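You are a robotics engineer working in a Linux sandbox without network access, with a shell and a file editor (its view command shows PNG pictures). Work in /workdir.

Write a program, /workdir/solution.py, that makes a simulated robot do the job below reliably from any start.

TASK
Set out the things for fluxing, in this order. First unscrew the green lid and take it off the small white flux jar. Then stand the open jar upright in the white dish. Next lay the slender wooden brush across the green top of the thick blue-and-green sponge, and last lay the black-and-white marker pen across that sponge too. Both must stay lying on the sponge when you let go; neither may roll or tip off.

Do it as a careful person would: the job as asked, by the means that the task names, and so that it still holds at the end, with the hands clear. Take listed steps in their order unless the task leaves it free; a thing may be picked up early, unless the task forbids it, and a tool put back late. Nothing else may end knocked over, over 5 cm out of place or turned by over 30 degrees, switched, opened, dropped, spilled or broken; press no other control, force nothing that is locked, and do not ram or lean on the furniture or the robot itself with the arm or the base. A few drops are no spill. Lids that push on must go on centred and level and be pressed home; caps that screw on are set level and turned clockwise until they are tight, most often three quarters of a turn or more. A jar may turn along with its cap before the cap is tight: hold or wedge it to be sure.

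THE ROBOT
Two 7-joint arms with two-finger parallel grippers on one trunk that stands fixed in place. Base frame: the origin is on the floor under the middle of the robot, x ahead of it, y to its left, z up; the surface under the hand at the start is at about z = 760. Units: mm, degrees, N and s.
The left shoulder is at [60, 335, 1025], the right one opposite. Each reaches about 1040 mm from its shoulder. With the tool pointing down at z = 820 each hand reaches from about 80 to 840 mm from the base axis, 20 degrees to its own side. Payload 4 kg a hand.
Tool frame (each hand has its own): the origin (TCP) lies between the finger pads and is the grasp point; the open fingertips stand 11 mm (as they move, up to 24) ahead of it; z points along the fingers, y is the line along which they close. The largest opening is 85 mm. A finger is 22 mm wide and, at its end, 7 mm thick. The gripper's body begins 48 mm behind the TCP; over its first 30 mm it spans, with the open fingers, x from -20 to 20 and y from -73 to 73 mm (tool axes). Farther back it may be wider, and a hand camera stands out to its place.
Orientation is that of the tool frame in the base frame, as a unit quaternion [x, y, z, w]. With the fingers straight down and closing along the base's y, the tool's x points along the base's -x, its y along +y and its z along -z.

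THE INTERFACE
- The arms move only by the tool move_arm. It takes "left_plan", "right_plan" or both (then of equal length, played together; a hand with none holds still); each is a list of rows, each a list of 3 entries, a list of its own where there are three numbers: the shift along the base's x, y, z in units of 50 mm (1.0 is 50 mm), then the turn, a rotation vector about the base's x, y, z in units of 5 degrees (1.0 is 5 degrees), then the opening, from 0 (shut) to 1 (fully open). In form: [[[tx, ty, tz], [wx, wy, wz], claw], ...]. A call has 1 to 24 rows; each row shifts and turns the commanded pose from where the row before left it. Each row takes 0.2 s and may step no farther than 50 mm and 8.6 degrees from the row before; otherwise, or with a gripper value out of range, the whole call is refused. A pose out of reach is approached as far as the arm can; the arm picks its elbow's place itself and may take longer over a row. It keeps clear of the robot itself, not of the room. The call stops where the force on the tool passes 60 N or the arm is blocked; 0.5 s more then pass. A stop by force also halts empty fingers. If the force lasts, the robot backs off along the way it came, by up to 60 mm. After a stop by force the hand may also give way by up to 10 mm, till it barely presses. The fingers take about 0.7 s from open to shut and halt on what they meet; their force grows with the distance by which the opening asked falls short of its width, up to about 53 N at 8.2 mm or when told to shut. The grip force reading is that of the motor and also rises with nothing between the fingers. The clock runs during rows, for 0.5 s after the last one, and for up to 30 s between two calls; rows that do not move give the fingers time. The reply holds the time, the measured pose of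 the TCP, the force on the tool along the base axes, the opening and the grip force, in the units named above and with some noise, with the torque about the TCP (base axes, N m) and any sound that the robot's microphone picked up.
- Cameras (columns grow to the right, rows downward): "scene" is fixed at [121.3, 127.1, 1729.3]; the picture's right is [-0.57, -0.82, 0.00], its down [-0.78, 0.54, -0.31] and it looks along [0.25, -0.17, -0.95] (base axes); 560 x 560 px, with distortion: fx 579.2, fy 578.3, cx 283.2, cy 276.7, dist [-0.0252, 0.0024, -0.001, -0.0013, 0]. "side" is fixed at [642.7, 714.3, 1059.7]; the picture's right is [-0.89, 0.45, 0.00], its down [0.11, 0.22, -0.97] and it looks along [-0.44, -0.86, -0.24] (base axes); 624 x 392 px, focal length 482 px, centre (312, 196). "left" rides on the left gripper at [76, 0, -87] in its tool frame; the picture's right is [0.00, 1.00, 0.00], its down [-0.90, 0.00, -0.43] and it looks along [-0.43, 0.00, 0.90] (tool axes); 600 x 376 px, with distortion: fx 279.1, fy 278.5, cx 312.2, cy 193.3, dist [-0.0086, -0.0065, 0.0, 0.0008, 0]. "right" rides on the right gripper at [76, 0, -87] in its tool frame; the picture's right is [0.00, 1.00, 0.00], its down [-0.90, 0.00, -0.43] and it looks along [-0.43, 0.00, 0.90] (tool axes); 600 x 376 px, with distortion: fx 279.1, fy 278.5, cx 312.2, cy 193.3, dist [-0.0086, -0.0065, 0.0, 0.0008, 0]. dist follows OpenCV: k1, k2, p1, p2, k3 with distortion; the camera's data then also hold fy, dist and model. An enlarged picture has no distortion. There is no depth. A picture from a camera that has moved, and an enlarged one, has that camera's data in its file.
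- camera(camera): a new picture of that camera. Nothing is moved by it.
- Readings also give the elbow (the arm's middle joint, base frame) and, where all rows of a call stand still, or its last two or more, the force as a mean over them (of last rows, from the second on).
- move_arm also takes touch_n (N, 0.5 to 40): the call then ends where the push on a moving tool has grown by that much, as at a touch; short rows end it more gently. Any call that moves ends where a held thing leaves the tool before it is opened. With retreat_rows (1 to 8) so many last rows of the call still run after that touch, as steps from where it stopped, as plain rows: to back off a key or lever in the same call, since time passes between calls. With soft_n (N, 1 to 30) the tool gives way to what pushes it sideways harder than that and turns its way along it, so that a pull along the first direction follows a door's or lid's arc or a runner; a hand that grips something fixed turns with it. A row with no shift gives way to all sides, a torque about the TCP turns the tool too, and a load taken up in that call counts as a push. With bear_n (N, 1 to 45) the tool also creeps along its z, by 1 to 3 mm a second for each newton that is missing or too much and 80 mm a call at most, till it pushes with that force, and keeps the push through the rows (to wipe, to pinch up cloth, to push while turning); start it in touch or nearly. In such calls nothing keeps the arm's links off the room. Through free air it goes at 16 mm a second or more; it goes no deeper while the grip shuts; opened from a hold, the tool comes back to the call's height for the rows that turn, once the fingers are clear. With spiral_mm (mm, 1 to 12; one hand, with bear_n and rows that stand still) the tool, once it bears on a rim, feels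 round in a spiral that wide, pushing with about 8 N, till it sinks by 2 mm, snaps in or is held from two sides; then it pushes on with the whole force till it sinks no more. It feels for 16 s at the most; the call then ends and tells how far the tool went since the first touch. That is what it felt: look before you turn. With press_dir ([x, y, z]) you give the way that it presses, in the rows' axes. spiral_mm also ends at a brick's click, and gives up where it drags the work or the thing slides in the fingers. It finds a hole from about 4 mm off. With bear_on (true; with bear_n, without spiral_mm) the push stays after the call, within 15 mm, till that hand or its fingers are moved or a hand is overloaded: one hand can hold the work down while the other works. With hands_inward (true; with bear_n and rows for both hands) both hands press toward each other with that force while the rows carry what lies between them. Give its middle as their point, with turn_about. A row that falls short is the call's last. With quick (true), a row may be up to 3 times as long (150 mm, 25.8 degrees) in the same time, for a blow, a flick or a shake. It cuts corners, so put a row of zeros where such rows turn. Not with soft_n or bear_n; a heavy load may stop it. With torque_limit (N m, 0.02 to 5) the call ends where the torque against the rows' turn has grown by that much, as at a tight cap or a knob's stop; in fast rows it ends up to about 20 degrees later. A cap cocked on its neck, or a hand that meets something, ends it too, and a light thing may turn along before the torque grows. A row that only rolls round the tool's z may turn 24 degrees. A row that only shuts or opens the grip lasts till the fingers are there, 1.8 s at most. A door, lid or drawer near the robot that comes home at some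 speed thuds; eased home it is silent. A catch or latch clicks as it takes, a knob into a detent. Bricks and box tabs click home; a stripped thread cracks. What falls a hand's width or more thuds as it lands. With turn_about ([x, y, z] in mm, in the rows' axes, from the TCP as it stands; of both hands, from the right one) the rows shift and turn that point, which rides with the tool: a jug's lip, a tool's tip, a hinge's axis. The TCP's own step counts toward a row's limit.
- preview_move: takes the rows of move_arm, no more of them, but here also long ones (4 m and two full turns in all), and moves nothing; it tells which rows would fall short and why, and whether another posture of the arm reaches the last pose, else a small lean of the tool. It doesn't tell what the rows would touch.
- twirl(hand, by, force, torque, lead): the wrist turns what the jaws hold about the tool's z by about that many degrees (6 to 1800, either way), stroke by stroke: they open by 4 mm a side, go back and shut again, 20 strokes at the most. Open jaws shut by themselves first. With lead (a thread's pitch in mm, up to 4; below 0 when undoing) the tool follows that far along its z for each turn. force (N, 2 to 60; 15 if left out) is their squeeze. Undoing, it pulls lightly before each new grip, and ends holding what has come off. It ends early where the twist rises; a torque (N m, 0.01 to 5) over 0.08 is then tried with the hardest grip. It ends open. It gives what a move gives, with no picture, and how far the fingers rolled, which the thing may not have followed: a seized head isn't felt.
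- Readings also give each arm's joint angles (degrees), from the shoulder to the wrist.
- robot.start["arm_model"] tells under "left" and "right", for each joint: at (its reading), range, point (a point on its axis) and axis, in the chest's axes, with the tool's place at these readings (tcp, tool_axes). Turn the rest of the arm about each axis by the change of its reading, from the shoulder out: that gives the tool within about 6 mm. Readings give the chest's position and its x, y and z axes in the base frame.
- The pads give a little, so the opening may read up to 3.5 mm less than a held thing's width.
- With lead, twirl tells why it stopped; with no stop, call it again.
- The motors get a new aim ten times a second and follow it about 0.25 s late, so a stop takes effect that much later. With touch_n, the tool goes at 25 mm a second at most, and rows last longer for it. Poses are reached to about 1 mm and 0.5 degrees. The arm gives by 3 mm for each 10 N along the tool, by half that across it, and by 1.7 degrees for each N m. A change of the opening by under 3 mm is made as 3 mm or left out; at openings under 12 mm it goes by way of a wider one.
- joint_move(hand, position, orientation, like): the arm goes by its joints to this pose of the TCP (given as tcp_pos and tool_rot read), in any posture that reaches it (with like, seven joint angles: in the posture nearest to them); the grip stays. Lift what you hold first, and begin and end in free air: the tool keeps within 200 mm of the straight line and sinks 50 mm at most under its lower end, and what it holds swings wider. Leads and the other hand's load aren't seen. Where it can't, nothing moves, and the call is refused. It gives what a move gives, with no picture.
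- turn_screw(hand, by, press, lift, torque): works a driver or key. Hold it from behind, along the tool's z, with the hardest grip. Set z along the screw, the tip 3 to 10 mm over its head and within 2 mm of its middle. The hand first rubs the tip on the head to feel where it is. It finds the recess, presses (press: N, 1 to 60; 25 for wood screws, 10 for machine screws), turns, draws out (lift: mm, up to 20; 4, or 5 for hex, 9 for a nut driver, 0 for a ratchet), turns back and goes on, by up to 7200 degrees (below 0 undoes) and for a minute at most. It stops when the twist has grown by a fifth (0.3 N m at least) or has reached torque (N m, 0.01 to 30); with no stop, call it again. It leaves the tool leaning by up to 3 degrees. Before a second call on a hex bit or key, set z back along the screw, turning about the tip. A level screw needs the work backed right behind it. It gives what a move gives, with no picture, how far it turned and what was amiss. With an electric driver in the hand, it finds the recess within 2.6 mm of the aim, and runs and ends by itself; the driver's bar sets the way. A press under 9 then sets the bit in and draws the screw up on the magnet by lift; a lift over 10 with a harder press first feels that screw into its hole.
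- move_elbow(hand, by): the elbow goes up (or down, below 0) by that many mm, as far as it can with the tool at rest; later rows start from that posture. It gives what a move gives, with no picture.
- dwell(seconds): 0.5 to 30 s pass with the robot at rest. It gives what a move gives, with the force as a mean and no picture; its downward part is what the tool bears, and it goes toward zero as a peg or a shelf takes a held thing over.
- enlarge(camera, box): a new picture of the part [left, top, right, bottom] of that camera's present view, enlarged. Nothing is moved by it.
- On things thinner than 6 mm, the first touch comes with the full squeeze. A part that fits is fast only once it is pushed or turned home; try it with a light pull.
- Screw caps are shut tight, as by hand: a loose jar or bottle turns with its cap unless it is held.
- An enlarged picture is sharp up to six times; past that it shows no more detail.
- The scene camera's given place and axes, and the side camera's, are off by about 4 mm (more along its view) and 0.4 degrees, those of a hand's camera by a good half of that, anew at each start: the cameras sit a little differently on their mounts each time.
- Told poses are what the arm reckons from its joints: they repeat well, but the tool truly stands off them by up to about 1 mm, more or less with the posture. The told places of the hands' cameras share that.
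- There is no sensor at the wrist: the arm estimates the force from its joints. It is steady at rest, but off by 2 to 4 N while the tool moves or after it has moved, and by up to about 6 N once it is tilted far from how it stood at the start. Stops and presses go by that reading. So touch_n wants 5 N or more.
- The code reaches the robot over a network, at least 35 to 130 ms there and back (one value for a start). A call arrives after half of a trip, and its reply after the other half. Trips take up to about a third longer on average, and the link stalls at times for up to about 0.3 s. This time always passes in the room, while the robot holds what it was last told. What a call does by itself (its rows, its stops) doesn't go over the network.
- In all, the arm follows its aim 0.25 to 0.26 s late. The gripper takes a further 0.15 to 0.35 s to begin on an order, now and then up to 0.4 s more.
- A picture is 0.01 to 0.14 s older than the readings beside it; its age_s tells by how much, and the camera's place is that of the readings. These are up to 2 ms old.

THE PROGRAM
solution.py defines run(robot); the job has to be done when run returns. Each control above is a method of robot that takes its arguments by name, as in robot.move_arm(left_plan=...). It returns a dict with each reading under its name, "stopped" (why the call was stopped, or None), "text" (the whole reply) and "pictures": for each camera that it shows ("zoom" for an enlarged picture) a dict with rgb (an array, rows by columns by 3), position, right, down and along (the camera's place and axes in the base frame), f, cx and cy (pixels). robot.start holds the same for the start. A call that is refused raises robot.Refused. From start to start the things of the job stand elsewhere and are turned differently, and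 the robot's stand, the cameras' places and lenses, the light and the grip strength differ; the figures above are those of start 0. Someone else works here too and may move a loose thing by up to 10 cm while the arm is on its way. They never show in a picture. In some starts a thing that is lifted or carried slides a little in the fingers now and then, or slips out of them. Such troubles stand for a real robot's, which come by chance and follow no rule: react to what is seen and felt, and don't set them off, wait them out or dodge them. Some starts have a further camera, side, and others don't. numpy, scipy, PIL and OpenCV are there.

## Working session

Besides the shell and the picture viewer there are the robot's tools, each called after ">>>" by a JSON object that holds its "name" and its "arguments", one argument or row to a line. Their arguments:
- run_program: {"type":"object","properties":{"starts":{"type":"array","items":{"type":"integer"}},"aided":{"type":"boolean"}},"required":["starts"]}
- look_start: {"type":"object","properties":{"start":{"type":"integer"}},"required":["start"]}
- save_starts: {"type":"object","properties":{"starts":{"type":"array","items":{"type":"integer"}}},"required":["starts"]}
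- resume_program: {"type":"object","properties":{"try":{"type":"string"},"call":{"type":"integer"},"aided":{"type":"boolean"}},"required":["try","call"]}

Start 0 reads:
t: 0.0
left_tcp_pos: [434.3, 151.3, 1073.6]
left_tool_rot: [-0.001, 1.0, 0.0, 0.0]
left_ft_force: [0.0, 0.0, 0.0]
left_moment: [0.0, 0.0, 0.0]
left_grip_width: 85.2
left_grasp_force: 0.0
left_joint angles: [-0.6, 17.9, -36.1, 83.7, 10.5, 81.9, 144.3]
left_elbow: [185.1, 338.0, 1426.1]
right_tcp_pos: [473.3, -267.4, 1076.6]
right_tool_rot: [-0.001, 1.0, 0.0, 0.001]
right_ft_force: [0.0, 0.0, 0.0]
right_moment: [0.0, 0.0, 0.0]
right_grip_width: 85.2
right_grasp_force: 0.1
right_joint angles: [-35.9, 31.5, -75.5, 82.2, 30.4, 89.2, 142.4]
right_elbow: [228.0, -464.1, 1386.9]
chest position: [0.0, -0.2, 1024.7]
chest axes: [[1.0, 0.0004, 0.0], [-0.0004, 1.0, 0.0], [0.0, 0.0, 1.0]]
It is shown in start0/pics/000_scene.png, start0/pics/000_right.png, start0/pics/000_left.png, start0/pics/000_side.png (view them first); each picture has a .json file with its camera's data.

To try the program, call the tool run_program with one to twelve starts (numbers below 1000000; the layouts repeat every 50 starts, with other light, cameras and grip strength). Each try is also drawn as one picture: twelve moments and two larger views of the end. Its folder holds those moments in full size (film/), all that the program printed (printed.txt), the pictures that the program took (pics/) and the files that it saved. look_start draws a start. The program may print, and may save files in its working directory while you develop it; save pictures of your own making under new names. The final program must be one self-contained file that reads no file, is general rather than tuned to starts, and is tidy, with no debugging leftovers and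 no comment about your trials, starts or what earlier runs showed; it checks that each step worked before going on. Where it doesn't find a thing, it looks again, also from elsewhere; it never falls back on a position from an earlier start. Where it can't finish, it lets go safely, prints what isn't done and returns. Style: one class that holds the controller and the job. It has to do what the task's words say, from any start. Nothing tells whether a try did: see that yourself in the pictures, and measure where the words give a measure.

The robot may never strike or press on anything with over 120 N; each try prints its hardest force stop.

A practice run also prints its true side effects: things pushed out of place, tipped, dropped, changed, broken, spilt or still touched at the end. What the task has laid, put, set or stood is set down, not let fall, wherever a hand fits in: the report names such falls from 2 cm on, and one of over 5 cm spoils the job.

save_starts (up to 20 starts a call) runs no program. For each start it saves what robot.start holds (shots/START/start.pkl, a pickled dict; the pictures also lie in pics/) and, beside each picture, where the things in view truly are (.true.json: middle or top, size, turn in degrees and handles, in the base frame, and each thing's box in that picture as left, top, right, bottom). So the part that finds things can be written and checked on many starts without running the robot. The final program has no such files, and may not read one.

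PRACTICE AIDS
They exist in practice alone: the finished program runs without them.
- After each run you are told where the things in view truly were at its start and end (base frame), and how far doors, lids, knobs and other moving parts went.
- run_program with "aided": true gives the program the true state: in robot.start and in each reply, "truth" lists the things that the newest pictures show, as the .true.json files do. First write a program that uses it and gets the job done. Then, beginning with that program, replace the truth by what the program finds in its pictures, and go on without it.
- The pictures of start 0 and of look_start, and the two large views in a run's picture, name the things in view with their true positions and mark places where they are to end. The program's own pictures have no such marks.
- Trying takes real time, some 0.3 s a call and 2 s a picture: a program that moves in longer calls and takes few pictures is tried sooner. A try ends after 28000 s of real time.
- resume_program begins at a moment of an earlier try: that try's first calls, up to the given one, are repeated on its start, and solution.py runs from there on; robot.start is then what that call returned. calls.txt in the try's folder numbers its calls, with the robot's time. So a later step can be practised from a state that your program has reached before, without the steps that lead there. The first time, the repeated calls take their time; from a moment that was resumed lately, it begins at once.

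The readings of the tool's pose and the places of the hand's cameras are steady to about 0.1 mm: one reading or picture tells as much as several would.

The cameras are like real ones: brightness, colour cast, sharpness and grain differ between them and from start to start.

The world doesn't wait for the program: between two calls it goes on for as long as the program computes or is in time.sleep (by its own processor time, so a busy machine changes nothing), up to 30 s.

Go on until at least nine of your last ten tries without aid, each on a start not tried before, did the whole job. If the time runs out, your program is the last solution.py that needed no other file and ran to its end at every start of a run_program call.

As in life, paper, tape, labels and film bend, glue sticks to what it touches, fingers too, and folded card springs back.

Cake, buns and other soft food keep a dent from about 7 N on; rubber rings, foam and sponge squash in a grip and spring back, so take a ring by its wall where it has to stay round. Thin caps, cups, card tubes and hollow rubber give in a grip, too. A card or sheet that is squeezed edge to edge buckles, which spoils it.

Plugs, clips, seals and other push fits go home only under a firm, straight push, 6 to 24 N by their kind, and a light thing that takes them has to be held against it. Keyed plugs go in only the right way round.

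```bash
cd /workdir; ls -laR . | head -50; cat start0/pics/*.json; nproc; python3 -c "import cv2, scipy, numpy; print(cv2.__version__, scipy.__version__, numpy.__version__)"; pip list 2>/dev/null
```

```text
.:
total 16
drwxr-xr-x  4 agent agent 4096 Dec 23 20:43 .
drwxr-xr-x 22 root  root  4096 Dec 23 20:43 ..
drwxr-xr-x  2 agent agent 4096 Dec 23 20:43 pics
drwxr-xr-x  3 agent agent 4096 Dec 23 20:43 start0

./pics:
total 8
drwxr-xr-x 2 agent agent 4096 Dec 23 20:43 .
drwxr-xr-x 4 agent agent 4096 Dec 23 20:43 ..

./start0:
total 12
drwxr-xr-x 3 agent agent 4096 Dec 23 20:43 .
drwxr-xr-x 4 agent agent 4096 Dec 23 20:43 ..
drwxr-xr-x 2 agent agent 4096 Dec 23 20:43 pics

./start0/pics:
total 1340
drwxr-xr-x 2 agent agent   4096 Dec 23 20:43 .
drwxr-xr-x 3 agent agent   4096 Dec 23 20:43 ..
-rw-r--r-- 1 agent agent    266 Jan  1  1970 000_left.json
-rw-r--r-- 1 agent agent 308883 Jan  1  1970 000_left.png
-rw-r--r-- 1 agent agent    270 Jan  1  1970 000_right.json
-rw-r--r-- 1 agent agent 283031 Jan  1  1970 000_right.png
-rw-r--r-- 1 agent agent    276 Jan  1  1970 000_scene.json
-rw-r--r-- 1 agent agent 379486 Jan  1  1970 000_scene.png
-rw-r--r-- 1 agent agent    196 Jan  1  1970 000_side.json
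-rw-r--r-- 1 agent agent 368364 Jan  1  1970 000_side.png
{"position": [358.9, 150.7, 1161.9], "right": [-0.0015, 1.0, 0.0], "down": [0.9025, 0.0013, 0.4307], "along": [0.4307, 0.0007, -0.9025], "f": 279.1, "cx": 312.2, "cy": 193.3, "fy": 278.5, "dist": [-0.0086, -0.0065, 0.0, 0.0008, 0], "model": "radial", "age_s": 0.017}{"position": [397.0, -266.3, 1164.0], "right": [-0.0015, 1.0, -0.0006], "down": [0.9018, 0.0016, 0.4321], "along": [0.4321, 0.0001, -0.9018], "f": 279.1, "cx": 312.2, "cy": 193.3, "fy": 278.5, "dist": [-0.0086, -0.0065, 0.0, 0.0008, 0], "model": "radial", "age_s": 0.02}{"position": [121.3, 127.1, 1729.3], "right": [-0.5692, -0.8222, 0.0], "down": [-0.7824, 0.5417, -0.3073], "along": [0.2527, -0.1749, -0.9516], "f": 579.2, "cx": 283.2, "cy": 276.7, "fy": 578.3, "dist": [-0.0252, 0.0024, -0.001, -0.0013, 0], "model": "radial", "age_s": 0.107}{"position": [642.7, 714.3, 1059.7], "right": [-0.8913, 0.4533, 0.0], "down": [0.1104, 0.2172, -0.9699], "along": [-0.4397, -0.8645, -0.2436], "f": 482.1, "cx": 312.0, "cy": 196.0, "age_s": 0.097}2
4.12.0 1.16.1 2.3.5
```

View /workdir/start0/pics/000_scene.png

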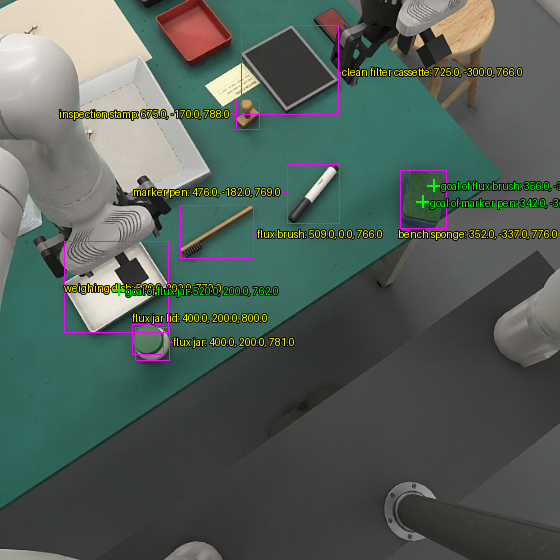

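View /workdir/start0/pics/000_right.png

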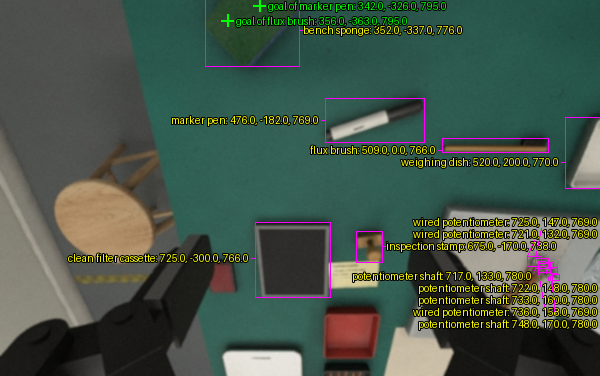

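View /workdir/start0/pics/000_left.png

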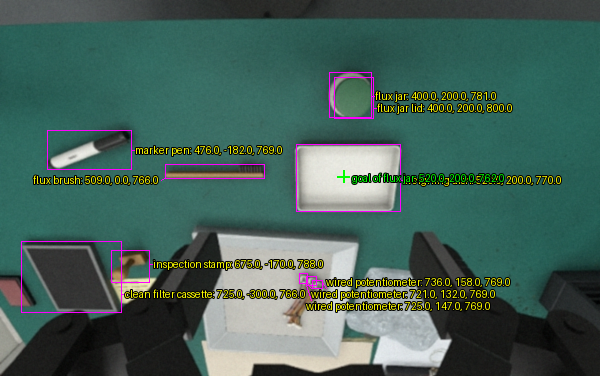

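View /workdir/start0/pics/000_side.png

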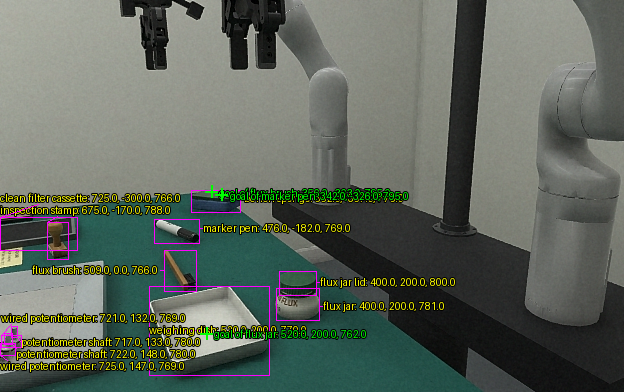

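>>> {"name": "save_starts", "arguments": {
  "starts": [0,1,2,3,4,5,6,7,8,9,10,11,12,13,14,15,16,17,18,19]
}}

```text
shots/0: start.pkl, pics/000_scene.true.json, pics/000_right.true.json, pics/000_left.true.json, pics/000_side.true.json
shots/1: start.pkl, pics/000_scene.true.json, pics/000_right.true.json, pics/000_left.true.json, pics/000_side.true.json
shots/2: start.pkl, pics/000_scene.true.json, pics/000_right.true.json, pics/000_left.true.json, pics/000_side.true.json
shots/3: start.pkl, pics/000_scene.true.json, pics/000_right.true.json, pics/000_left.true.json, pics/000_side.true.json
shots/4: start.pkl, pics/000_scene.true.json, pics/000_right.true.json, pics/000_left.true.json, pics/000_side.true.json
shots/5: start.pkl, pics/000_scene.true.json, pics/000_right.true.json, pics/000_left.true.json, pics/000_side.true.json
shots/6: start.pkl, pics/000_scene.true.json, pics/000_right.true.json, pics/000_left.true.json, pics/000_side.true.json
shots/7: start.pkl, pics/000_scene.true.json, pics/000_right.true.json, pics/000_left.true.json, pics/000_side.true.json
shots/8: start.pkl, pics/000_scene.true.json, pics/000_right.true.json, pics/000_left.true.json, pics/000_side.true.json
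shots/9: start.pkl, pics/000_scene.true.json, pics/000_right.true.json, pics/000_left.true.json, pics/000_side.true.json
shots/10: start.pkl, pics/000_scene.true.json, pics/000_right.true.json, pics/000_left.true.json, pics/000_side.true.json
shots/11: start.pkl, pics/000_scene.true.json, pics/000_right.true.json, pics/000_left.true.json, pics/000_side.true.json
shots/12: start.pkl, pics/000_scene.true.json, pics/000_right.true.json, pics/000_left.true.json, pics/000_side.true.json
shots/13: start.pkl, pics/000_scene.true.json, pics/000_right.true.json, pics/000_left.true.json, pics/000_side.true.json
shots/14: start.pkl, pics/000_scene.true.json, pics/000_right.true.json, pics/000_left.true.json, pics/000_side.true.json
shots/15: start.pkl, pics/000_scene.true.json, pics/000_right.true.json, pics/000_left.true.json, pics/000_side.true.json
shots/16: start.pkl, pics/000_scene.true.json, pics/000_right.true.json, pics/000_left.true.json, pics/000_side.true.json
shots/17: start.pkl, pics/000_scene.true.json, pics/000_right.true.json, pics/000_left.true.json, pics/000_side.true.json
shots/18: start.pkl, pics/000_scene.true.json, pics/000_right.true.json, pics/000_left.true.json, pics/000_side.true.json
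shots/19: start.pkl, pics/000_scene.true.json, pics/000_right.true.json, pics/000_left.true.json, pics/000_side.true.json
```

```bash
cd /workdir; ls shots/0 shots/0/pics; cat shots/0/pics/000_scene.true.json; echo; python3 -c "
import pickle
s=pickle.load(open('shots/0/start.pkl','rb'))
for k,v in s.items():
    if k=='pictures':
        for c,p in v.items(): print(c,{a:(b.shape if a=='rgb' else b) for a,b in p.items()})
    else: print(k,':',v)
"
```

```text
shots/0:
pics
start.pkl

shots/0/pics:
000_left.json
000_left.png
000_left.true.json
000_right.json
000_right.png
000_right.true.json
000_scene.json
000_scene.png
000_scene.true.json
000_side.json
000_side.png
000_side.true.json
{"time_s": 0.0, "things": [{"name": "flux jar", "centre": [400.0, 200.0, 781.0], "size": [56.0, 56.0, 43.0], "yaw": 90.0, "tilt": 0, "foot_top_z": [760.0, 803.0], "box": [135, 327, 169, 360]}, {"name": "white weighing dish", "top": [520.0, 200.0, 762.0], "size": [136.0, 90.0], "yaw": 90.0}, {"name": "flux brush", "centre": [509.0, 0.0, 766.0], "size": [150.0, 12.0, 18.0], "yaw": 90.0, "tilt": 90, "foot_top_z": [760.0, 772.0], "box": [180, 205, 253, 258]}, {"name": "bench sponge", "centre": [352.0, -337.0, 776.0], "corners": [[300.0, -325.0, 789.0], [361.0, -390.0, 763.0], [405.0, -349.0, 763.0], [344.0, -284.0, 777.0]], "top_z": 792.0, "box": [400, 170, 446, 228]}, {"name": "marker pen", "centre": [476.0, -182.0, 769.0], "size": [135.0, 20.0, 18.0], "yaw": 109.0, "tilt": 0, "foot_top_z": [760.0, 778.0], "box": [287, 164, 339, 223]}, {"name": "flux jar lid", "centre": [400.0, 200.0, 800.0], "size": [47.0, 47.0, 12.0], "yaw": 90.0, "tilt": 0, "foot_top_z": [794.0, 806.0], "box": [132, 324, 163, 354]}, {"name": "weighing dish", "centre": [520.0, 200.0, 770.0], "size": [150.0, 105.0, 20.0], "yaw":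 90.0, "tilt": 0, "foot_top_z": [760.0, 780.0], "box": [64, 241, 168, 332]}, {"name": "inspection stamp", "centre": [675.0, -170.0, 788.0], "size": [42.0, 24.0, 56.0], "yaw": 100.0, "tilt": 0, "foot_top_z": [760.0, 816.0], "box": [236, 99, 259, 129]}, {"name": "clean filter cassette", "centre": [725.0, -300.0, 766.0], "size": [124.0, 12.0, 160.0], "yaw": 90.0, "tilt": 90, "foot_top_z": [760.0, 772.0], "box": [241, 25, 338, 114]}, {"name": "potentiometer shaft", "centre": [717.0, 133.0, 780.0], "handles": [[717.0, 133.0, 781.0]], "moves": "turns", "axis": [0.2, -0.05, -0.98], "pivot": [718.0, 133.0, 778.0], "now": 150.0, "shut_open": [0.0, 300.0]}, {"name": "potentiometer shaft", "centre": [722.0, 148.0, 780.0], "handles": [[722.0, 148.0, 781.0]], "moves": "turns", "axis": [0.19, -0.08, -0.98], "pivot": [722.0, 148.0, 778.0], "now": 150.0, "shut_open": [0.0, 300.0]}, {"name": "potentiometer shaft", "centre": [733.0, 160.0, 780.0], "handles": [[733.0, 160.0, 781.0]], "moves": "turns", "axis": [0.18, -0.1, -0.98], "pivot": [733.0, 160.0, 778.0], "now": 150.0, "shut_open": [0.0, 300.0]}, {"name": "wired potentiometer", "centre": [721.0, 132.0, 769.0], "size": [14.0, 14.0, 17.0], "yaw": 165.0, "tilt": 78, "foot_top_z": [760.0, 777.0]}, {"name": "wired potentiometer", "centre": [725.0, 147.0, 769.0], "size": [14.0, 14.0, 17.0], "yaw": 158.0, "tilt": 78, "foot_top_z": [760.0, 777.0]}, {"name": "wired potentiometer", "centre": [736.0, 158.0, 769.0], "size": [14.0, 14.0, 17.0], "yaw": 151.0, "tilt": 78, "foot_top_z": [760.0, 777.0]}, {"name": "potentiometer shaft", "centre": [748.0, 170.0, 780.0], "handles": [[748.0, 170.0, 781.0]], "moves": "turns", "axis": [0.17, -0.13, -0.98], "pivot": [749.0, 170.0, 778.0], "now": 150.0, "shut_open": [0.0, 300.0]}]}
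stopped : None
text : t: 0.0
left_tcp_pos: [434.3, 151.3, 1073.6]
left_tool_rot: [-0.001, 1.0, 0.0, 0.0]
left_ft_force: [0.0, 0.0, 0.0]
left_moment: [0.0, 0.0, 0.0]
left_grip_width: 85.2
left_grasp_force: 0.0
left_joint angles: [-0.6, 17.9, -36.1, 83.7, 10.5, 81.9, 144.3]
left_elbow: [185.1, 338.0, 1426.1]
right_tcp_pos: [473.3, -267.4, 1076.6]
right_tool_rot: [-0.001, 1.0, 0.0, 0.001]
right_ft_force: [0.0, 0.0, 0.0]
right_moment: [0.0, 0.0, 0.0]
right_grip_width: 85.2
right_grasp_force: 0.1
right_joint angles: [-35.9, 31.5, -75.5, 82.2, 30.4, 89.2, 142.4]
right_elbow: [228.0, -464.1, 1386.9]
chest position: [0.0, -0.2, 1024.7]
chest axes: [[1.0, 0.0004, 0.0], [-0.0004, 1.0, 0.0], [0.0, 0.0, 1.0]]
t : 0.0
left_tcp_pos : [434.3, 151.3, 1073.6]
left_tool_rot : [-0.001, 1.0, 0.0, 0.0]
left_ft_force : [0.0, 0.0, 0.0]
left_moment : [0.0, 0.0, 0.0]
left_grip_width : 85.2
left_grasp_force : 0.0
left_joint angles : [-0.6, 17.9, -36.1, 83.7, 10.5, 81.9, 144.3]
left_elbow : [185.1, 338.0, 1426.1]
right_tcp_pos : [473.3, -267.4, 1076.6]
right_tool_rot : [-0.001, 1.0, 0.0, 0.001]
right_ft_force : [0.0, 0.0, 0.0]
right_moment : [0.0, 0.0, 0.0]
right_grip_width : 85.2
right_grasp_force : 0.1
right_joint angles : [-35.9, 31.5, -75.5, 82.2, 30.4, 89.2, 142.4]
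right_elbow : [228.0, -464.1, 1386.9]
chest position : [0.0, -0.2, 1024.7]
chest axes : [[1.0, 0.0004, 0.0], [-0.0004, 1.0, 0.0], [0.0, 0.0, 1.0]]
scene {'position': array([ 121.3,  127.1, 1729.3]), 'right': array([-0.5692, -0.8222,  0.    ]), 'down': array([-0.7824,  0.5417, -0.3073]), 'along': array([ 0.2527, -0.1749, -0.9516]), 'f': 579.2, 'cx': 283.2, 'cy': 276.7, 'fy': 578.3, 'dist': array([-0.0252,  0.0024, -0.001 , -0.0013,  0.    ]), 'model': 'radial', 'age_s': 0.107, 'rgb': (560, 560, 3)}
right {'position': array([ 397. , -266.3, 1164. ]), 'right': array([-1.5e-03,  1.0e+00, -6.0e-04]), 'down': array([0.9018, 0.0016, 0.4321]), 'along': array([ 4.321e-01,  1.000e-04, -9.018e-01]), 'f': 279.1, 'cx': 312.2, 'cy': 193.3, 'fy': 278.5, 'dist': array([-0.0086, -0.0065,  0.    ,  0.0008,  0.    ]), 'model': 'radial', 'age_s': 0.02, 'rgb': (376, 600, 3)}
left {'position': array([ 358.9,  150.7, 1161.9]), 'right': array([-0.0015,  1.    ,  0.    ]), 'down': array([0.9025, 0.0013, 0.4307]), 'along': array([ 4.307e-01,  7.000e-04, -9.025e-01]), 'f': 279.1, 'cx': 312.2, 'cy': 193.3, 'fy': 278.5, 'dist': array([-0.0086, -0.0065,  0.    ,  0.0008,  0.    ]), 'model': 'radial', 'age_s': 0.017, 'rgb': (376, 600, 3)}
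side {'position': array([ 642.7,  714.3, 1059.7]), 'right': array([-0.8913,  0.4533,  0.    ]), 'down': array([ 0.1104,  0.2172, -0.9699]), 'along': array([-0.4397, -0.8645, -0.2436]), 'f': 482.1, 'cx': 312.0, 'cy': 196.0, 'age_s': 0.097, 'rgb': (392, 624, 3)}
arm_model : {'left': {'at': [-0.6, 17.86, -36.12, 83.66, 10.53, 81.91, 144.27], 'range': [[-175.0, 175.0], [-126.0, 126.0], [-175.0, 175.0], [2.0, 145.0], [-175.0, 175.0], [-117.0, 117.0], [-175.0, 175.0]], 'point': [[60.0, 330.0, -128.4], [59.9, 335.4, 0.0], [124.4, 342.4, 200.2], [185.4, 337.9, 401.6], [349.5, 212.4, 373.4], [434.5, 151.1, 358.4], [434.4, 151.0, 191.0]], 'axis': [[0.0, 0.0, -1.0], [-0.0105, 0.9999, 0.0], [0.3066, 0.0032, 0.9518], [0.5526, 0.8136, -0.1808], [0.8041, -0.5775, -0.1412], [0.5833, 0.8122, 0.0002], [-0.0003, 0.0004, -1.0]], 'slides': [False, False, False, False, False, False, False], 'tcp': [434.4, 151.0, 48.9], 'tool_axes': [[-1.0, -0.0008, 0.0003], [-0.0008, 1.0, 0.0004], [-0.0003, 0.0004, -1.0]]}, 'right': {'at': [-35.94, 31.46, -75.51, 82.18, 30.39, 89.17, 142.41], 'range': [[-175.0, 175.0], [-126.0, 126.0], [-175.0, 175.0], [2.0, 145.0], [-175.0, 175.0], [-117.0, 117.0], [-175.0, 175.0]], 'point': [[60.0, -330.0, -128.4], [56.8, -334.4, 0.0], [142.0, -404.0, 179.5], [227.5, -464.0, 362.1], [389.2, -332.3, 362.6], [473.0, -267.5, 361.2], [473.1, -267.4, 193.7]], 'axis': [[0.0, 0.0, 1.0], [0.587, 0.8096, 0.0], [-0.4225, 0.3063, -0.853], [-0.5217, 0.6874, 0.5052], [-0.7917, -0.6107, 0.0133], [-0.6108, 0.7918, -0.0008], [-0.0013, 0.0, 1.0]], 'slides': [False, False, False, False, False, False, False], 'tcp': [473.3, -267.4, 51.7], 'tool_axes': [[-1.0, -0.0009, -0.0013], [-0.0009, 1.0, 0.0], [0.0013, 0.0, -1.0]]}}
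```

```bash
cd /workdir; cat > tab.py <<'E'
import pickle, json, glob, sys
names=['flux jar','flux jar lid','weighing dish','flux brush','marker pen','bench sponge']
for s in range(int(sys.argv[1]),int(sys.argv[2])):
    st=pickle.load(open(f'shots/{s}/start.pkl','rb'))
    T={}
    for f in glob.glob(f'shots/{s}/pics/*.true.json'):
        for t in json.load(open(f))['things']: T.setdefault(t['name'],t)
    print('---',s,list(st['pictures']),st['left_tcp_pos'],st['right_tcp_pos'],st['chest position'], st['pictures']['scene']['position'])
    for n in names:
        t=T.get(n)
        if t: print('  ',n,{k:v for k,v in t.items() if k not in('name','box')})
        else: print('  ',n,None)
    print('   others:',[(n,t.get('centre')) for n,t in T.items() if n not in names and 'potent' not in n and n!='white weighing dish'])
E
python3 tab.py 0 20
python3 - <<'E'
from PIL import Image
for k in range(0,20,6):
    im=Image.new('RGB',(560*3,560*2))
    for i in range(6):
        if k+i<20: im.paste(Image.open(f'/workdir/shots/{k+i}/pics/000_scene.png'),((i%3)*560,(i//3)*560))
    im.save(f'/workdir/pics/m{k}.png')
E
```

```text
--- 0 ['scene', 'right', 'left', 'side'] [434.3, 151.3, 1073.6] [473.3, -267.4, 1076.6] [0.0, -0.2, 1024.7] [ 121.3  127.1 1729.3]
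   flux jar {'centre': [400.0, 200.0, 781.0], 'size': [56.0, 56.0, 43.0], 'yaw': 90.0, 'tilt': 0, 'foot_top_z': [760.0, 803.0]}
   flux jar lid {'centre': [400.0, 200.0, 800.0], 'size': [47.0, 47.0, 12.0], 'yaw': 90.0, 'tilt': 0, 'foot_top_z': [794.0, 806.0]}
   weighing dish {'centre': [520.0, 200.0, 770.0], 'size': [150.0, 105.0, 20.0], 'yaw': 90.0, 'tilt': 0, 'foot_top_z': [760.0, 780.0]}
   flux brush {'centre': [509.0, 0.0, 766.0], 'size': [150.0, 12.0, 18.0], 'yaw': 90.0, 'tilt': 90, 'foot_top_z': [760.0, 772.0]}
   marker pen {'centre': [476.0, -182.0, 769.0], 'size': [135.0, 20.0, 18.0], 'yaw': 109.0, 'tilt': 0, 'foot_top_z': [760.0, 778.0]}
   bench sponge {'centre': [352.0, -337.0, 776.0], 'corners': [[300.0, -325.0, 789.0], [361.0, -390.0, 763.0], [405.0, -349.0, 763.0], [344.0, -284.0, 777.0]], 'top_z': 792.0}
   others: [('inspection stamp', [675.0, -170.0, 788.0]), ('clean filter cassette', [725.0, -300.0, 766.0])]
--- 1 ['scene', 'right', 'left', 'side'] [534.4, 440.8, 1024.0] [535.0, -96.2, 986.5] [-0.1, 0.1, 1024.9] [ 111.    -3.9 1757.5]
   flux jar {'centre': [350.0, 250.0, 781.0], 'size': [56.0, 56.0, 43.0], 'yaw': 90.0, 'tilt': 0, 'foot_top_z': [760.0, 803.0]}
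   flux jar lid None
   weighing dish None
   flux brush {'centre': [459.0, 50.0, 766.0], 'size': [150.0, 12.0, 18.0], 'yaw': 90.0, 'tilt': 90, 'foot_top_z': [760.0, 772.0]}
   marker pen {'centre': [304.0, 42.0, 769.0], 'size': [135.0, 20.0, 18.0], 'yaw': 103.0, 'tilt': 0, 'foot_top_z': [760.0, 778.0]}
   bench sponge {'centre': [314.0, -113.0, 776.0], 'corners': [[263.0, -95.0, 763.0], [317.0, -167.0, 763.0], [365.0, -131.0, 763.0], [312.0, -59.0, 777.0]], 'top_z': 792.0}
   others: [('inspection stamp', [625.0, -120.0, 788.0]), ('batch card', [710.0, -140.0, 760.0]), ('clean filter cassette', [675.0, -250.0, 766.0])]
--- 2 ['scene', 'right', 'left', 'side'] [445.0, 114.4, 1034.7] [460.7, -288.5, 1046.5] [0.0, -0.1, 1024.9] [   2.9 -188.9 1742.1]
   flux jar {'centre': [350.0, 200.0, 781.0], 'size': [56.0, 56.0, 43.0], 'yaw': 90.0, 'tilt': 0, 'foot_top_z': [760.0, 803.0]}
   flux jar lid {'centre': [350.0, 200.0, 800.0], 'size': [47.0, 47.0, 12.0], 'yaw': 90.0, 'tilt': 0, 'foot_top_z': [794.0, 806.0]}
   weighing dish {'centre': [470.0, 200.0, 770.0], 'size': [150.0, 105.0, 20.0], 'yaw': 90.0, 'tilt': 0, 'foot_top_z': [760.0, 780.0]}
   flux brush {'centre': [459.0, 0.0, 766.0], 'size': [150.0, 12.0, 18.0], 'yaw': 90.0, 'tilt': 90, 'foot_top_z': [760.0, 772.0]}
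   marker pen {'centre': [333.0, -128.0, 769.0], 'size': [135.0, 20.0, 18.0], 'yaw': -115.0, 'tilt': 0, 'foot_top_z': [760.0, 778.0]}
   bench sponge {'centre': [390.0, -418.0, 776.0], 'corners': [[345.0, -447.0, 777.0], [400.0, -471.0, 763.0], [435.0, -389.0, 763.0], [380.0, -365.0, 763.0]], 'top_z': 792.0}
   others: [('inspection stamp', [625.0, -170.0, 788.0]), ('clean filter cassette', [675.0, -300.0, 766.0])]
--- 3 ['scene', 'right', 'left', 'side'] [503.8, 205.2, 1027.6] [499.4, -213.5, 1017.5] [0.1, 0.0, 1024.8] [ 283.8  236.6 1661.2]
   flux jar {'centre': [350.0, 150.0, 781.0], 'size': [56.0, 56.0, 43.0], 'yaw': 90.0, 'tilt': 0, 'foot_top_z': [760.0, 803.0]}
   flux jar lid {'centre': [350.0, 150.0, 800.0], 'size': [47.0, 47.0, 12.0], 'yaw': 90.0, 'tilt': 0, 'foot_top_z': [794.0, 806.0]}
   weighing dish {'centre': [470.0, 150.0, 770.0], 'size': [150.0, 105.0, 20.0], 'yaw': 90.0, 'tilt': 0, 'foot_top_z': [760.0, 780.0]}
   flux brush {'centre': [459.0, -50.0, 766.0], 'size': [150.0, 12.0, 18.0], 'yaw': 90.0, 'tilt': 90, 'foot_top_z': [760.0, 772.0]}
   marker pen {'centre': [323.0, -96.0, 769.0], 'size': [135.0, 20.0, 18.0], 'yaw': -81.0, 'tilt': 0, 'foot_top_z': [760.0, 778.0]}
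   bench sponge {'centre': [327.0, -240.0, 776.0], 'corners': [[287.0, -204.0, 777.0], [309.0, -291.0, 789.0], [367.0, -276.0, 763.0], [345.0, -189.0, 763.0]], 'top_z': 792.0}
   others: [('inspection stamp', [625.0, -220.0, 788.0])]
--- 4 ['scene', 'right', 'left', 'side'] [499.0, 216.0, 993.1] [546.1, -308.0, 991.0] [-0.1, 0.0, 1024.9] [ 367.1 -102.9 1709.9]
   flux jar {'centre': [450.0, 150.0, 781.0], 'size': [56.0, 56.0, 43.0], 'yaw': 90.0, 'tilt': 0, 'foot_top_z': [760.0, 803.0]}
   flux jar lid {'centre': [450.0, 150.0, 800.0], 'size': [47.0, 47.0, 12.0], 'yaw': 90.0, 'tilt': 0, 'foot_top_z': [794.0, 806.0]}
   weighing dish {'centre': [570.0, 150.0, 770.0], 'size': [150.0, 105.0, 20.0], 'yaw': 90.0, 'tilt': 0, 'foot_top_z': [760.0, 780.0]}
   flux brush {'centre': [559.0, -50.0, 766.0], 'size': [150.0, 12.0, 18.0], 'yaw': 90.0, 'tilt': 90, 'foot_top_z': [760.0, 772.0]}
   marker pen {'centre': [415.0, -205.0, 769.0], 'size': [135.0, 20.0, 18.0], 'yaw': -56.0, 'tilt': 0, 'foot_top_z': [760.0, 778.0]}
   bench sponge {'centre': [528.0, -184.0, 776.0], 'corners': [[482.0, -211.0, 763.0], [571.0, -216.0, 763.0], [574.0, -156.0, 763.0], [485.0, -152.0, 777.0]], 'top_z': 792.0}
   others: [('inspection stamp', [725.0, -220.0, 788.0]), ('clean filter cassette', [775.0, -350.0, 766.0]), ('batch card', [810.0, -240.0, 760.0])]
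--- 5 ['scene', 'right', 'left', 'side'] [492.6, 229.2, 1025.5] [505.7, -199.9, 1010.0] [0.1, 0.1, 1024.8] [ 128.2 -162.9 1732.3]
   flux jar {'centre': [400.0, 200.0, 781.0], 'size': [56.0, 56.0, 43.0], 'yaw': 90.0, 'tilt': 0, 'foot_top_z': [760.0, 803.0]}
   flux jar lid {'centre': [400.0, 200.0, 800.0], 'size': [47.0, 47.0, 12.0], 'yaw': 90.0, 'tilt': 0, 'foot_top_z': [794.0, 806.0]}
   weighing dish {'centre': [520.0, 200.0, 770.0], 'size': [150.0, 105.0, 20.0], 'yaw': 90.0, 'tilt': 0, 'foot_top_z': [760.0, 780.0]}
   flux brush {'centre': [509.0, 0.0, 766.0], 'size': [150.0, 12.0, 18.0], 'yaw': 90.0, 'tilt': 90, 'foot_top_z': [760.0, 772.0]}
   marker pen {'centre': [334.0, 161.0, 769.0], 'size': [135.0, 20.0, 18.0], 'yaw': -81.0, 'tilt': 0, 'foot_top_z': [760.0, 778.0]}
   bench sponge {'centre': [434.0, -344.0, 776.0], 'corners': [[389.0, -314.0, 763.0], [423.0, -397.0, 763.0], [479.0, -374.0, 763.0], [445.0, -291.0, 777.0]], 'top_z': 792.0}
   others: [('inspection stamp', [675.0, -170.0, 788.0]), ('clean filter cassette', [725.0, -300.0, 766.0]), ('batch card', [760.0, -190.0, 760.0])]
--- 6 ['scene', 'right', 'left', 'side'] [492.5, 228.3, 993.3] [528.0, -130.7, 1005.7] [-0.0, -0.0, 1024.6] [  89.6   -8.6 1695.7]
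   flux jar {'centre': [450.0, 250.0, 781.0], 'size': [56.0, 56.0, 43.0], 'yaw': 90.0, 'tilt': 0, 'foot_top_z': [760.0, 803.0]}
   flux jar lid {'centre': [450.0, 250.0, 800.0], 'size': [47.0, 47.0, 12.0], 'yaw': 90.0, 'tilt': 0, 'foot_top_z': [794.0, 806.0]}
   weighing dish {'centre': [570.0, 250.0, 770.0], 'size': [150.0, 105.0, 20.0], 'yaw': 90.0, 'tilt': 0, 'foot_top_z': [760.0, 780.0]}
   flux brush {'centre': [559.0, 50.0, 766.0], 'size': [150.0, 12.0, 18.0], 'yaw': 90.0, 'tilt': 90, 'foot_top_z': [760.0, 772.0]}
   marker pen {'centre': [421.0, -20.0, 769.0], 'size': [135.0, 20.0, 18.0], 'yaw': -9.0, 'tilt': 0, 'foot_top_z': [760.0, 778.0]}
   bench sponge {'centre': [396.0, -198.0, 776.0], 'corners': [[350.0, -171.0, 789.0], [353.0, -230.0, 789.0], [443.0, -225.0, 763.0], [439.0, -165.0, 763.0]], 'top_z': 792.0}
   others: [('inspection stamp', [725.0, -120.0, 788.0]), ('clean filter cassette', [775.0, -250.0, 766.0])]
--- 7 ['scene', 'right', 'left', 'side'] [485.7, 244.8, 1052.5] [516.1, -169.5, 991.4] [0.0, -0.0, 1024.7] [ 190.    49.6 1714.4]
   flux jar {'centre': [450.0, 200.0, 781.0], 'size': [56.0, 56.0, 43.0], 'yaw': 90.0, 'tilt': 0, 'foot_top_z': [760.0, 803.0]}
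   flux jar lid {'centre': [450.0, 200.0, 800.0], 'size': [47.0, 47.0, 12.0], 'yaw': 90.0, 'tilt': 0, 'foot_top_z': [794.0, 806.0]}
   weighing dish {'centre': [570.0, 200.0, 770.0], 'size': [150.0, 105.0, 20.0], 'yaw': 90.0, 'tilt': 0, 'foot_top_z': [760.0, 780.0]}
   flux brush {'centre': [559.0, 0.0, 766.0], 'size': [150.0, 12.0, 18.0], 'yaw': 90.0, 'tilt': 90, 'foot_top_z': [760.0, 772.0]}
   marker pen {'centre': [565.0, -219.0, 769.0], 'size': [135.0, 20.0, 18.0], 'yaw': 74.0, 'tilt': 0, 'foot_top_z': [760.0, 778.0]}
   bench sponge {'centre': [467.0, -143.0, 776.0], 'corners': [[418.0, -166.0, 789.0], [470.0, -197.0, 763.0], [516.0, -120.0, 763.0], [464.0, -89.0, 777.0]], 'top_z': 792.0}
   others: [('inspection stamp', [725.0, -170.0, 788.0]), ('clean filter cassette', [775.0, -300.0, 766.0]), ('batch card', [810.0, -190.0, 760.0])]
--- 8 ['scene', 'right', 'left', 'side'] [447.5, 105.7, 1058.6] [456.5, -295.0, 1062.0] [-0.1, -0.0, 1024.8] [ 246.4  -98.8 1785.8]
   flux jar {'centre': [400.0, 150.0, 781.0], 'size': [56.0, 56.0, 43.0], 'yaw': 90.0, 'tilt': 0, 'foot_top_z': [760.0, 803.0]}
   flux jar lid {'centre': [400.0, 150.0, 800.0], 'size': [47.0, 47.0, 12.0], 'yaw': 90.0, 'tilt': 0, 'foot_top_z': [794.0, 806.0]}
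   weighing dish {'centre': [520.0, 150.0, 770.0], 'size': [150.0, 105.0, 20.0], 'yaw': 90.0, 'tilt': 0, 'foot_top_z': [760.0, 780.0]}
   flux brush {'centre': [509.0, -50.0, 766.0], 'size': [150.0, 12.0, 18.0], 'yaw': 90.0, 'tilt': 90, 'foot_top_z': [760.0, 772.0]}
   marker pen {'centre': [357.0, -213.0, 769.0], 'size': [135.0, 20.0, 18.0], 'yaw': -55.0, 'tilt': 0, 'foot_top_z': [760.0, 778.0]}
   bench sponge {'centre': [404.0, -446.0, 776.0], 'corners': [[351.0, -440.0, 777.0], [419.0, -498.0, 763.0], [458.0, -452.0, 777.0], [389.0, -394.0, 789.0]], 'top_z': 792.0}
   others: [('inspection stamp', [675.0, -220.0, 788.0]), ('clean filter cassette', [725.0, -350.0, 766.0])]
--- 9 ['scene', 'right', 'left', 'side'] [539.3, 320.1, 994.5] [424.5, -176.6, 1064.3] [0.1, 0.1, 1024.7] [ 471.5  210.6 1747.9]
   flux jar {'centre': [400.0, 250.0, 781.0], 'size': [56.0, 56.0, 43.0], 'yaw': 90.0, 'tilt': 0, 'foot_top_z': [760.0, 803.0]}
   flux jar lid {'centre': [400.0, 250.0, 800.0], 'size': [47.0, 47.0, 12.0], 'yaw': 90.0, 'tilt': 0, 'foot_top_z': [794.0, 806.0]}
   weighing dish {'centre': [520.0, 250.0, 770.0], 'size': [150.0, 105.0, 20.0], 'yaw': 90.0, 'tilt': 0, 'foot_top_z': [760.0, 780.0]}
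   flux brush {'centre': [509.0, 50.0, 766.0], 'size': [150.0, 12.0, 18.0], 'yaw': 90.0, 'tilt': 90, 'foot_top_z': [760.0, 772.0]}
   marker pen {'centre': [359.0, 6.0, 769.0], 'size': [135.0, 20.0, 18.0], 'yaw': 21.0, 'tilt': 0, 'foot_top_z': [760.0, 778.0]}
   bench sponge {'centre': [502.0, -283.0, 776.0], 'corners': [[449.0, -272.0, 763.0], [472.0, -328.0, 763.0], [555.0, -294.0, 777.0], [532.0, -238.0, 763.0]], 'top_z': 792.0}
   others: []
--- 10 ['scene', 'right', 'left', 'side'] [469.4, 274.1, 1085.9] [508.6, -191.3, 1045.1] [-0.1, 0.2, 1025.0] [ 128.9 -112.8 1687.2]
   flux jar {'centre': [350.0, 150.0, 781.0], 'size': [56.0, 56.0, 43.0], 'yaw': 90.0, 'tilt': 0, 'foot_top_z': [760.0, 803.0]}
   flux jar lid {'centre': [350.0, 150.0, 800.0], 'size': [47.0, 47.0, 12.0], 'yaw': 90.0, 'tilt': 0, 'foot_top_z': [794.0, 806.0]}
   weighing dish {'centre': [470.0, 150.0, 770.0], 'size': [150.0, 105.0, 20.0], 'yaw': 90.0, 'tilt': 0, 'foot_top_z': [760.0, 780.0]}
   flux brush {'centre': [459.0, -50.0, 766.0], 'size': [150.0, 12.0, 18.0], 'yaw': 90.0, 'tilt': 90, 'foot_top_z': [760.0, 772.0]}
   marker pen {'centre': [322.0, -215.0, 769.0], 'size': [135.0, 20.0, 18.0], 'yaw': -170.0, 'tilt': 0, 'foot_top_z': [760.0, 778.0]}
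   bench sponge {'centre': [370.0, -25.0, 776.0], 'corners': [[330.0, -61.0, 763.0], [388.0, -76.0, 763.0], [410.0, 11.0, 777.0], [352.0, 26.0, 763.0]], 'top_z': 792.0}
   others: [('inspection stamp', [625.0, -220.0, 788.0]), ('batch card', [710.0, -240.0, 760.0]), ('clean filter cassette', [675.0, -350.0, 766.0])]
--- 11 ['scene', 'right', 'left', 'side'] [514.2, 173.5, 1017.1] [483.3, -248.9, 1003.3] [-0.0, 0.1, 1024.9] [ 691.9 -487.  2025.8]
   flux jar {'centre': [450.0, 150.0, 781.0], 'size': [56.0, 56.0, 43.0], 'yaw': 90.0, 'tilt': 0, 'foot_top_z': [760.0, 803.0]}
   flux jar lid {'centre': [450.0, 150.0, 800.0], 'size': [47.0, 47.0, 12.0], 'yaw': 90.0, 'tilt': 0, 'foot_top_z': [794.0, 806.0]}
   weighing dish {'centre': [570.0, 150.0, 770.0], 'size': [150.0, 105.0, 20.0], 'yaw': 90.0, 'tilt': 0, 'foot_top_z': [760.0, 780.0]}
   flux brush {'centre': [559.0, -50.0, 766.0], 'size': [150.0, 12.0, 18.0], 'yaw': 90.0, 'tilt': 90, 'foot_top_z': [760.0, 772.0]}
   marker pen {'centre': [485.0, -98.0, 769.0], 'size': [135.0, 20.0, 18.0], 'yaw': 81.0, 'tilt': 0, 'foot_top_z': [760.0, 778.0]}
   bench sponge {'centre': [618.0, -316.0, 776.0], 'corners': [[571.0, -290.0, 763.0], [612.0, -369.0, 777.0], [665.0, -342.0, 763.0], [624.0, -262.0, 763.0]], 'top_z': 792.0}
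   others: [('inspection stamp', [725.0, -220.0, 788.0])]
--- 12 ['scene', 'right', 'left', 'side'] [485.5, 244.9, 1067.6] [492.6, -230.5, 995.5] [0.1, -0.1, 1024.7] [  34.2   92.8 1740.6]
   flux jar {'centre': [350.0, 250.0, 781.0], 'size': [56.0, 56.0, 43.0], 'yaw': 90.0, 'tilt': 0, 'foot_top_z': [760.0, 803.0]}
   flux jar lid {'centre': [350.0, 250.0, 800.0], 'size': [47.0, 47.0, 12.0], 'yaw': 90.0, 'tilt': 0, 'foot_top_z': [794.0, 806.0]}
   weighing dish {'centre': [470.0, 250.0, 770.0], 'size': [150.0, 105.0, 20.0], 'yaw': 90.0, 'tilt': 0, 'foot_top_z': [760.0, 780.0]}
   flux brush {'centre': [459.0, 50.0, 766.0], 'size': [150.0, 12.0, 18.0], 'yaw': 90.0, 'tilt': 90, 'foot_top_z': [760.0, 772.0]}
   marker pen {'centre': [322.0, -56.0, 769.0], 'size': [135.0, 20.0, 18.0], 'yaw': -26.0, 'tilt': 0, 'foot_top_z': [760.0, 778.0]}
   bench sponge {'centre': [353.0, -356.0, 776.0], 'corners': [[304.0, -378.0, 763.0], [392.0, -393.0, 789.0], [402.0, -334.0, 763.0], [314.0, -319.0, 763.0]], 'top_z': 792.0}
   others: [('inspection stamp', [625.0, -120.0, 788.0]), ('clean filter cassette', [675.0, -250.0, 766.0]), ('batch card', [710.0, -140.0, 760.0]), ('ink pad', [710.0, -385.0, 765.0])]
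--- 13 ['scene', 'right', 'left', 'side'] [439.3, 135.2, 1088.1] [515.7, -382.4, 1019.1] [0.1, -0.3, 1024.8] [ 316.7  -41.4 1810.6]
   flux jar {'centre': [400.0, 150.0, 781.0], 'size': [56.0, 56.0, 43.0], 'yaw': 90.0, 'tilt': 0, 'foot_top_z': [760.0, 803.0]}
   flux jar lid {'centre': [400.0, 150.0, 800.0], 'size': [47.0, 47.0, 12.0], 'yaw': 90.0, 'tilt': 0, 'foot_top_z': [794.0, 806.0]}
   weighing dish {'centre': [520.0, 150.0, 770.0], 'size': [150.0, 105.0, 20.0], 'yaw': 90.0, 'tilt': 0, 'foot_top_z': [760.0, 780.0]}
   flux brush {'centre': [509.0, -50.0, 766.0], 'size': [150.0, 12.0, 18.0], 'yaw': 90.0, 'tilt': 90, 'foot_top_z': [760.0, 772.0]}
   marker pen {'centre': [362.0, -69.0, 769.0], 'size': [135.0, 20.0, 18.0], 'yaw': -39.0, 'tilt': 0, 'foot_top_z': [760.0, 778.0]}
   bench sponge {'centre': [523.0, -454.0, 776.0], 'corners': [[484.0, -491.0, 789.0], [542.0, -504.0, 763.0], [562.0, -417.0, 763.0], [504.0, -403.0, 777.0]], 'top_z': 792.0}
   others: [('inspection stamp', [675.0, -220.0, 788.0]), ('clean filter cassette', [725.0, -350.0, 766.0]), ('ink pad', [760.0, -485.0, 765.0]), ('batch card', [760.0, -240.0, 760.0])]
--- 14 ['scene', 'right', 'left', 'side'] [441.2, 128.7, 1068.2] [466.2, -280.1, 1055.2] [0.1, -0.0, 1024.8] [ 154.2 -165.2 1774. ]
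   flux jar {'centre': [400.0, 200.0, 781.0], 'size': [56.0, 56.0, 43.0], 'yaw': 90.0, 'tilt': 0, 'foot_top_z': [760.0, 803.0]}
   flux jar lid {'centre': [400.0, 200.0, 800.0], 'size': [47.0, 47.0, 12.0], 'yaw': 90.0, 'tilt': 0, 'foot_top_z': [794.0, 806.0]}
   weighing dish {'centre': [520.0, 200.0, 770.0], 'size': [150.0, 105.0, 20.0], 'yaw': 90.0, 'tilt': 0, 'foot_top_z': [760.0, 780.0]}
   flux brush {'centre': [509.0, 0.0, 766.0], 'size': [150.0, 12.0, 18.0], 'yaw': 90.0, 'tilt': 90, 'foot_top_z': [760.0, 772.0]}
   marker pen {'centre': [386.0, -10.0, 769.0], 'size': [135.0, 20.0, 18.0], 'yaw': -145.0, 'tilt': 0, 'foot_top_z': [760.0, 778.0]}
   bench sponge {'centre': [496.0, -394.0, 776.0], 'corners': [[458.0, -356.0, 763.0], [476.0, -444.0, 789.0], [535.0, -431.0, 763.0], [516.0, -344.0, 763.0]], 'top_z': 792.0}
   others: [('inspection stamp', [675.0, -170.0, 788.0]), ('clean filter cassette', [725.0, -300.0, 766.0])]
--- 15 ['scene', 'right', 'left', 'side'] [457.4, 293.7, 1065.9] [375.3, -26.1, 1060.4] [-0.1, 0.2, 1024.9] [  27.3   97.2 2012.8]
   flux jar {'centre': [350.0, 250.0, 781.0], 'size': [56.0, 56.0, 43.0], 'yaw': 90.0, 'tilt': 0, 'foot_top_z': [760.0, 803.0]}
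   flux jar lid {'centre': [350.0, 250.0, 800.0], 'size': [47.0, 47.0, 12.0], 'yaw': 90.0, 'tilt': 0, 'foot_top_z': [794.0, 806.0]}
   weighing dish {'centre': [470.0, 250.0, 770.0], 'size': [150.0, 105.0, 20.0], 'yaw': 90.0, 'tilt': 0, 'foot_top_z': [760.0, 780.0]}
   flux brush {'centre': [459.0, 50.0, 766.0], 'size': [150.0, 12.0, 18.0], 'yaw': 90.0, 'tilt': 90, 'foot_top_z': [760.0, 772.0]}
   marker pen {'centre': [369.0, 125.0, 769.0], 'size': [135.0, 20.0, 18.0], 'yaw': 81.0, 'tilt': 0, 'foot_top_z': [760.0, 778.0]}
   bench sponge {'centre': [361.0, -103.0, 776.0], 'corners': [[308.0, -111.0, 777.0], [389.0, -149.0, 789.0], [414.0, -95.0, 763.0], [333.0, -57.0, 763.0]], 'top_z': 792.0}
   others: [('inspection stamp', [625.0, -120.0, 788.0])]
--- 16 ['scene', 'right', 'left', 'side'] [451.0, 88.1, 1058.4] [479.3, -256.9, 1045.2] [0.1, -0.1, 1024.7] [ 414.8 -286.  2116.9]
   flux jar {'centre': [400.0, 150.0, 781.0], 'size': [56.0, 56.0, 43.0], 'yaw': 90.0, 'tilt': 0, 'foot_top_z': [760.0, 803.0]}
   flux jar lid {'centre': [400.0, 150.0, 800.0], 'size': [47.0, 47.0, 12.0], 'yaw': 90.0, 'tilt': 0, 'foot_top_z': [794.0, 806.0]}
   weighing dish {'centre': [520.0, 150.0, 770.0], 'size': [150.0, 105.0, 20.0], 'yaw': 90.0, 'tilt': 0, 'foot_top_z': [760.0, 780.0]}
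   flux brush {'centre': [509.0, -50.0, 766.0], 'size': [150.0, 12.0, 18.0], 'yaw': 90.0, 'tilt': 90, 'foot_top_z': [760.0, 772.0]}
   marker pen {'centre': [348.0, -218.0, 769.0], 'size': [135.0, 20.0, 18.0], 'yaw': -131.0, 'tilt': 0, 'foot_top_z': [760.0, 778.0]}
   bench sponge {'centre': [544.0, -360.0, 776.0], 'corners': [[511.0, -402.0, 763.0], [571.0, -407.0, 777.0], [577.0, -317.0, 789.0], [518.0, -313.0, 777.0]], 'top_z': 792.0}
   others: [('inspection stamp', [675.0, -220.0, 788.0]), ('clean filter cassette', [725.0, -350.0, 766.0]), ('batch card', [760.0, -240.0, 760.0])]
--- 17 ['scene', 'right', 'left', 'side'] [480.2, 253.5, 1042.5] [430.0, -163.2, 1083.6] [0.0, -0.1, 1024.8] [ 578.2   39.1 1696.5]
   flux jar {'centre': [400.0, 200.0, 781.0], 'size': [56.0, 56.0, 43.0], 'yaw': 90.0, 'tilt': 0, 'foot_top_z': [760.0, 803.0]}
   flux jar lid {'centre': [400.0, 200.0, 800.0], 'size': [47.0, 47.0, 12.0], 'yaw': 90.0, 'tilt': 0, 'foot_top_z': [794.0, 806.0]}
   weighing dish {'centre': [520.0, 200.0, 770.0], 'size': [150.0, 105.0, 20.0], 'yaw': 90.0, 'tilt': 0, 'foot_top_z': [760.0, 780.0]}
   flux brush {'centre': [509.0, 0.0, 766.0], 'size': [150.0, 12.0, 18.0], 'yaw': 90.0, 'tilt': 90, 'foot_top_z': [760.0, 772.0]}
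   marker pen {'centre': [384.0, -158.0, 769.0], 'size': [135.0, 20.0, 18.0], 'yaw': -141.0, 'tilt': 0, 'foot_top_z': [760.0, 778.0]}
   bench sponge {'centre': [534.0, -148.0, 776.0], 'corners': [[480.0, -147.0, 763.0], [554.0, -198.0, 777.0], [588.0, -149.0, 763.0], [514.0, -98.0, 763.0]], 'top_z': 792.0}
   others: []
--- 18 ['scene', 'right', 'left', 'side'] [484.4, 246.2, 1005.6] [512.8, -180.1, 979.6] [-0.1, -0.1, 1024.9] [  58.9   63.2 1673.8]
   flux jar {'centre': [400.0, 250.0, 781.0], 'size': [56.0, 56.0, 43.0], 'yaw': 90.0, 'tilt': 0, 'foot_top_z': [760.0, 803.0]}
   flux jar lid {'centre': [400.0, 250.0, 800.0], 'size': [47.0, 47.0, 12.0], 'yaw': 90.0, 'tilt': 0, 'foot_top_z': [794.0, 806.0]}
   weighing dish {'centre': [520.0, 250.0, 770.0], 'size': [150.0, 105.0, 20.0], 'yaw': 90.0, 'tilt': 0, 'foot_top_z': [760.0, 780.0]}
   flux brush {'centre': [509.0, 50.0, 766.0], 'size': [150.0, 12.0, 18.0], 'yaw': 90.0, 'tilt': 90, 'foot_top_z': [760.0, 772.0]}
   marker pen {'centre': [536.0, -116.0, 769.0], 'size': [135.0, 20.0, 18.0], 'yaw': 8.0, 'tilt': 0, 'foot_top_z': [760.0, 778.0]}
   bench sponge {'centre': [450.0, -239.0, 776.0], 'corners': [[396.0, -245.0, 763.0], [435.0, -291.0, 763.0], [504.0, -233.0, 777.0], [465.0, -187.0, 763.0]], 'top_z': 792.0}
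   others: [('inspection stamp', [675.0, -120.0, 788.0]), ('clean filter cassette', [725.0, -250.0, 766.0]), ('batch card', [760.0, -140.0, 760.0])]
--- 19 ['scene', 'right', 'left', 'side'] [487.3, 240.8, 1071.8] [502.8, -206.4, 982.4] [-0.0, 0.1, 1024.9] [  59.7  -17.4 1659.1]
   flux jar {'centre': [350.0, 200.0, 781.0], 'size': [56.0, 56.0, 43.0], 'yaw': 90.0, 'tilt': 0, 'foot_top_z': [760.0, 803.0]}
   flux jar lid {'centre': [350.0, 200.0, 800.0], 'size': [47.0, 47.0, 12.0], 'yaw': 90.0, 'tilt': 0, 'foot_top_z': [794.0, 806.0]}
   weighing dish {'centre': [470.0, 200.0, 770.0], 'size': [150.0, 105.0, 20.0], 'yaw': 90.0, 'tilt': 0, 'foot_top_z': [760.0, 780.0]}
   flux brush {'centre': [459.0, 0.0, 766.0], 'size': [150.0, 12.0, 18.0], 'yaw': 90.0, 'tilt': 90, 'foot_top_z': [760.0, 772.0]}
   marker pen {'centre': [358.0, -26.0, 769.0], 'size': [135.0, 20.0, 18.0], 'yaw': -6.0, 'tilt': 0, 'foot_top_z': [760.0, 778.0]}
   bench sponge {'centre': [341.0, -146.0, 776.0], 'corners': [[290.0, -164.0, 763.0], [378.0, -185.0, 763.0], [392.0, -127.0, 763.0], [305.0, -106.0, 777.0]], 'top_z': 792.0}
   others: [('inspection stamp', [625.0, -170.0, 788.0]), ('clean filter cassette', [675.0, -300.0, 766.0]), ('batch card', [710.0, -190.0, 760.0])]
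```

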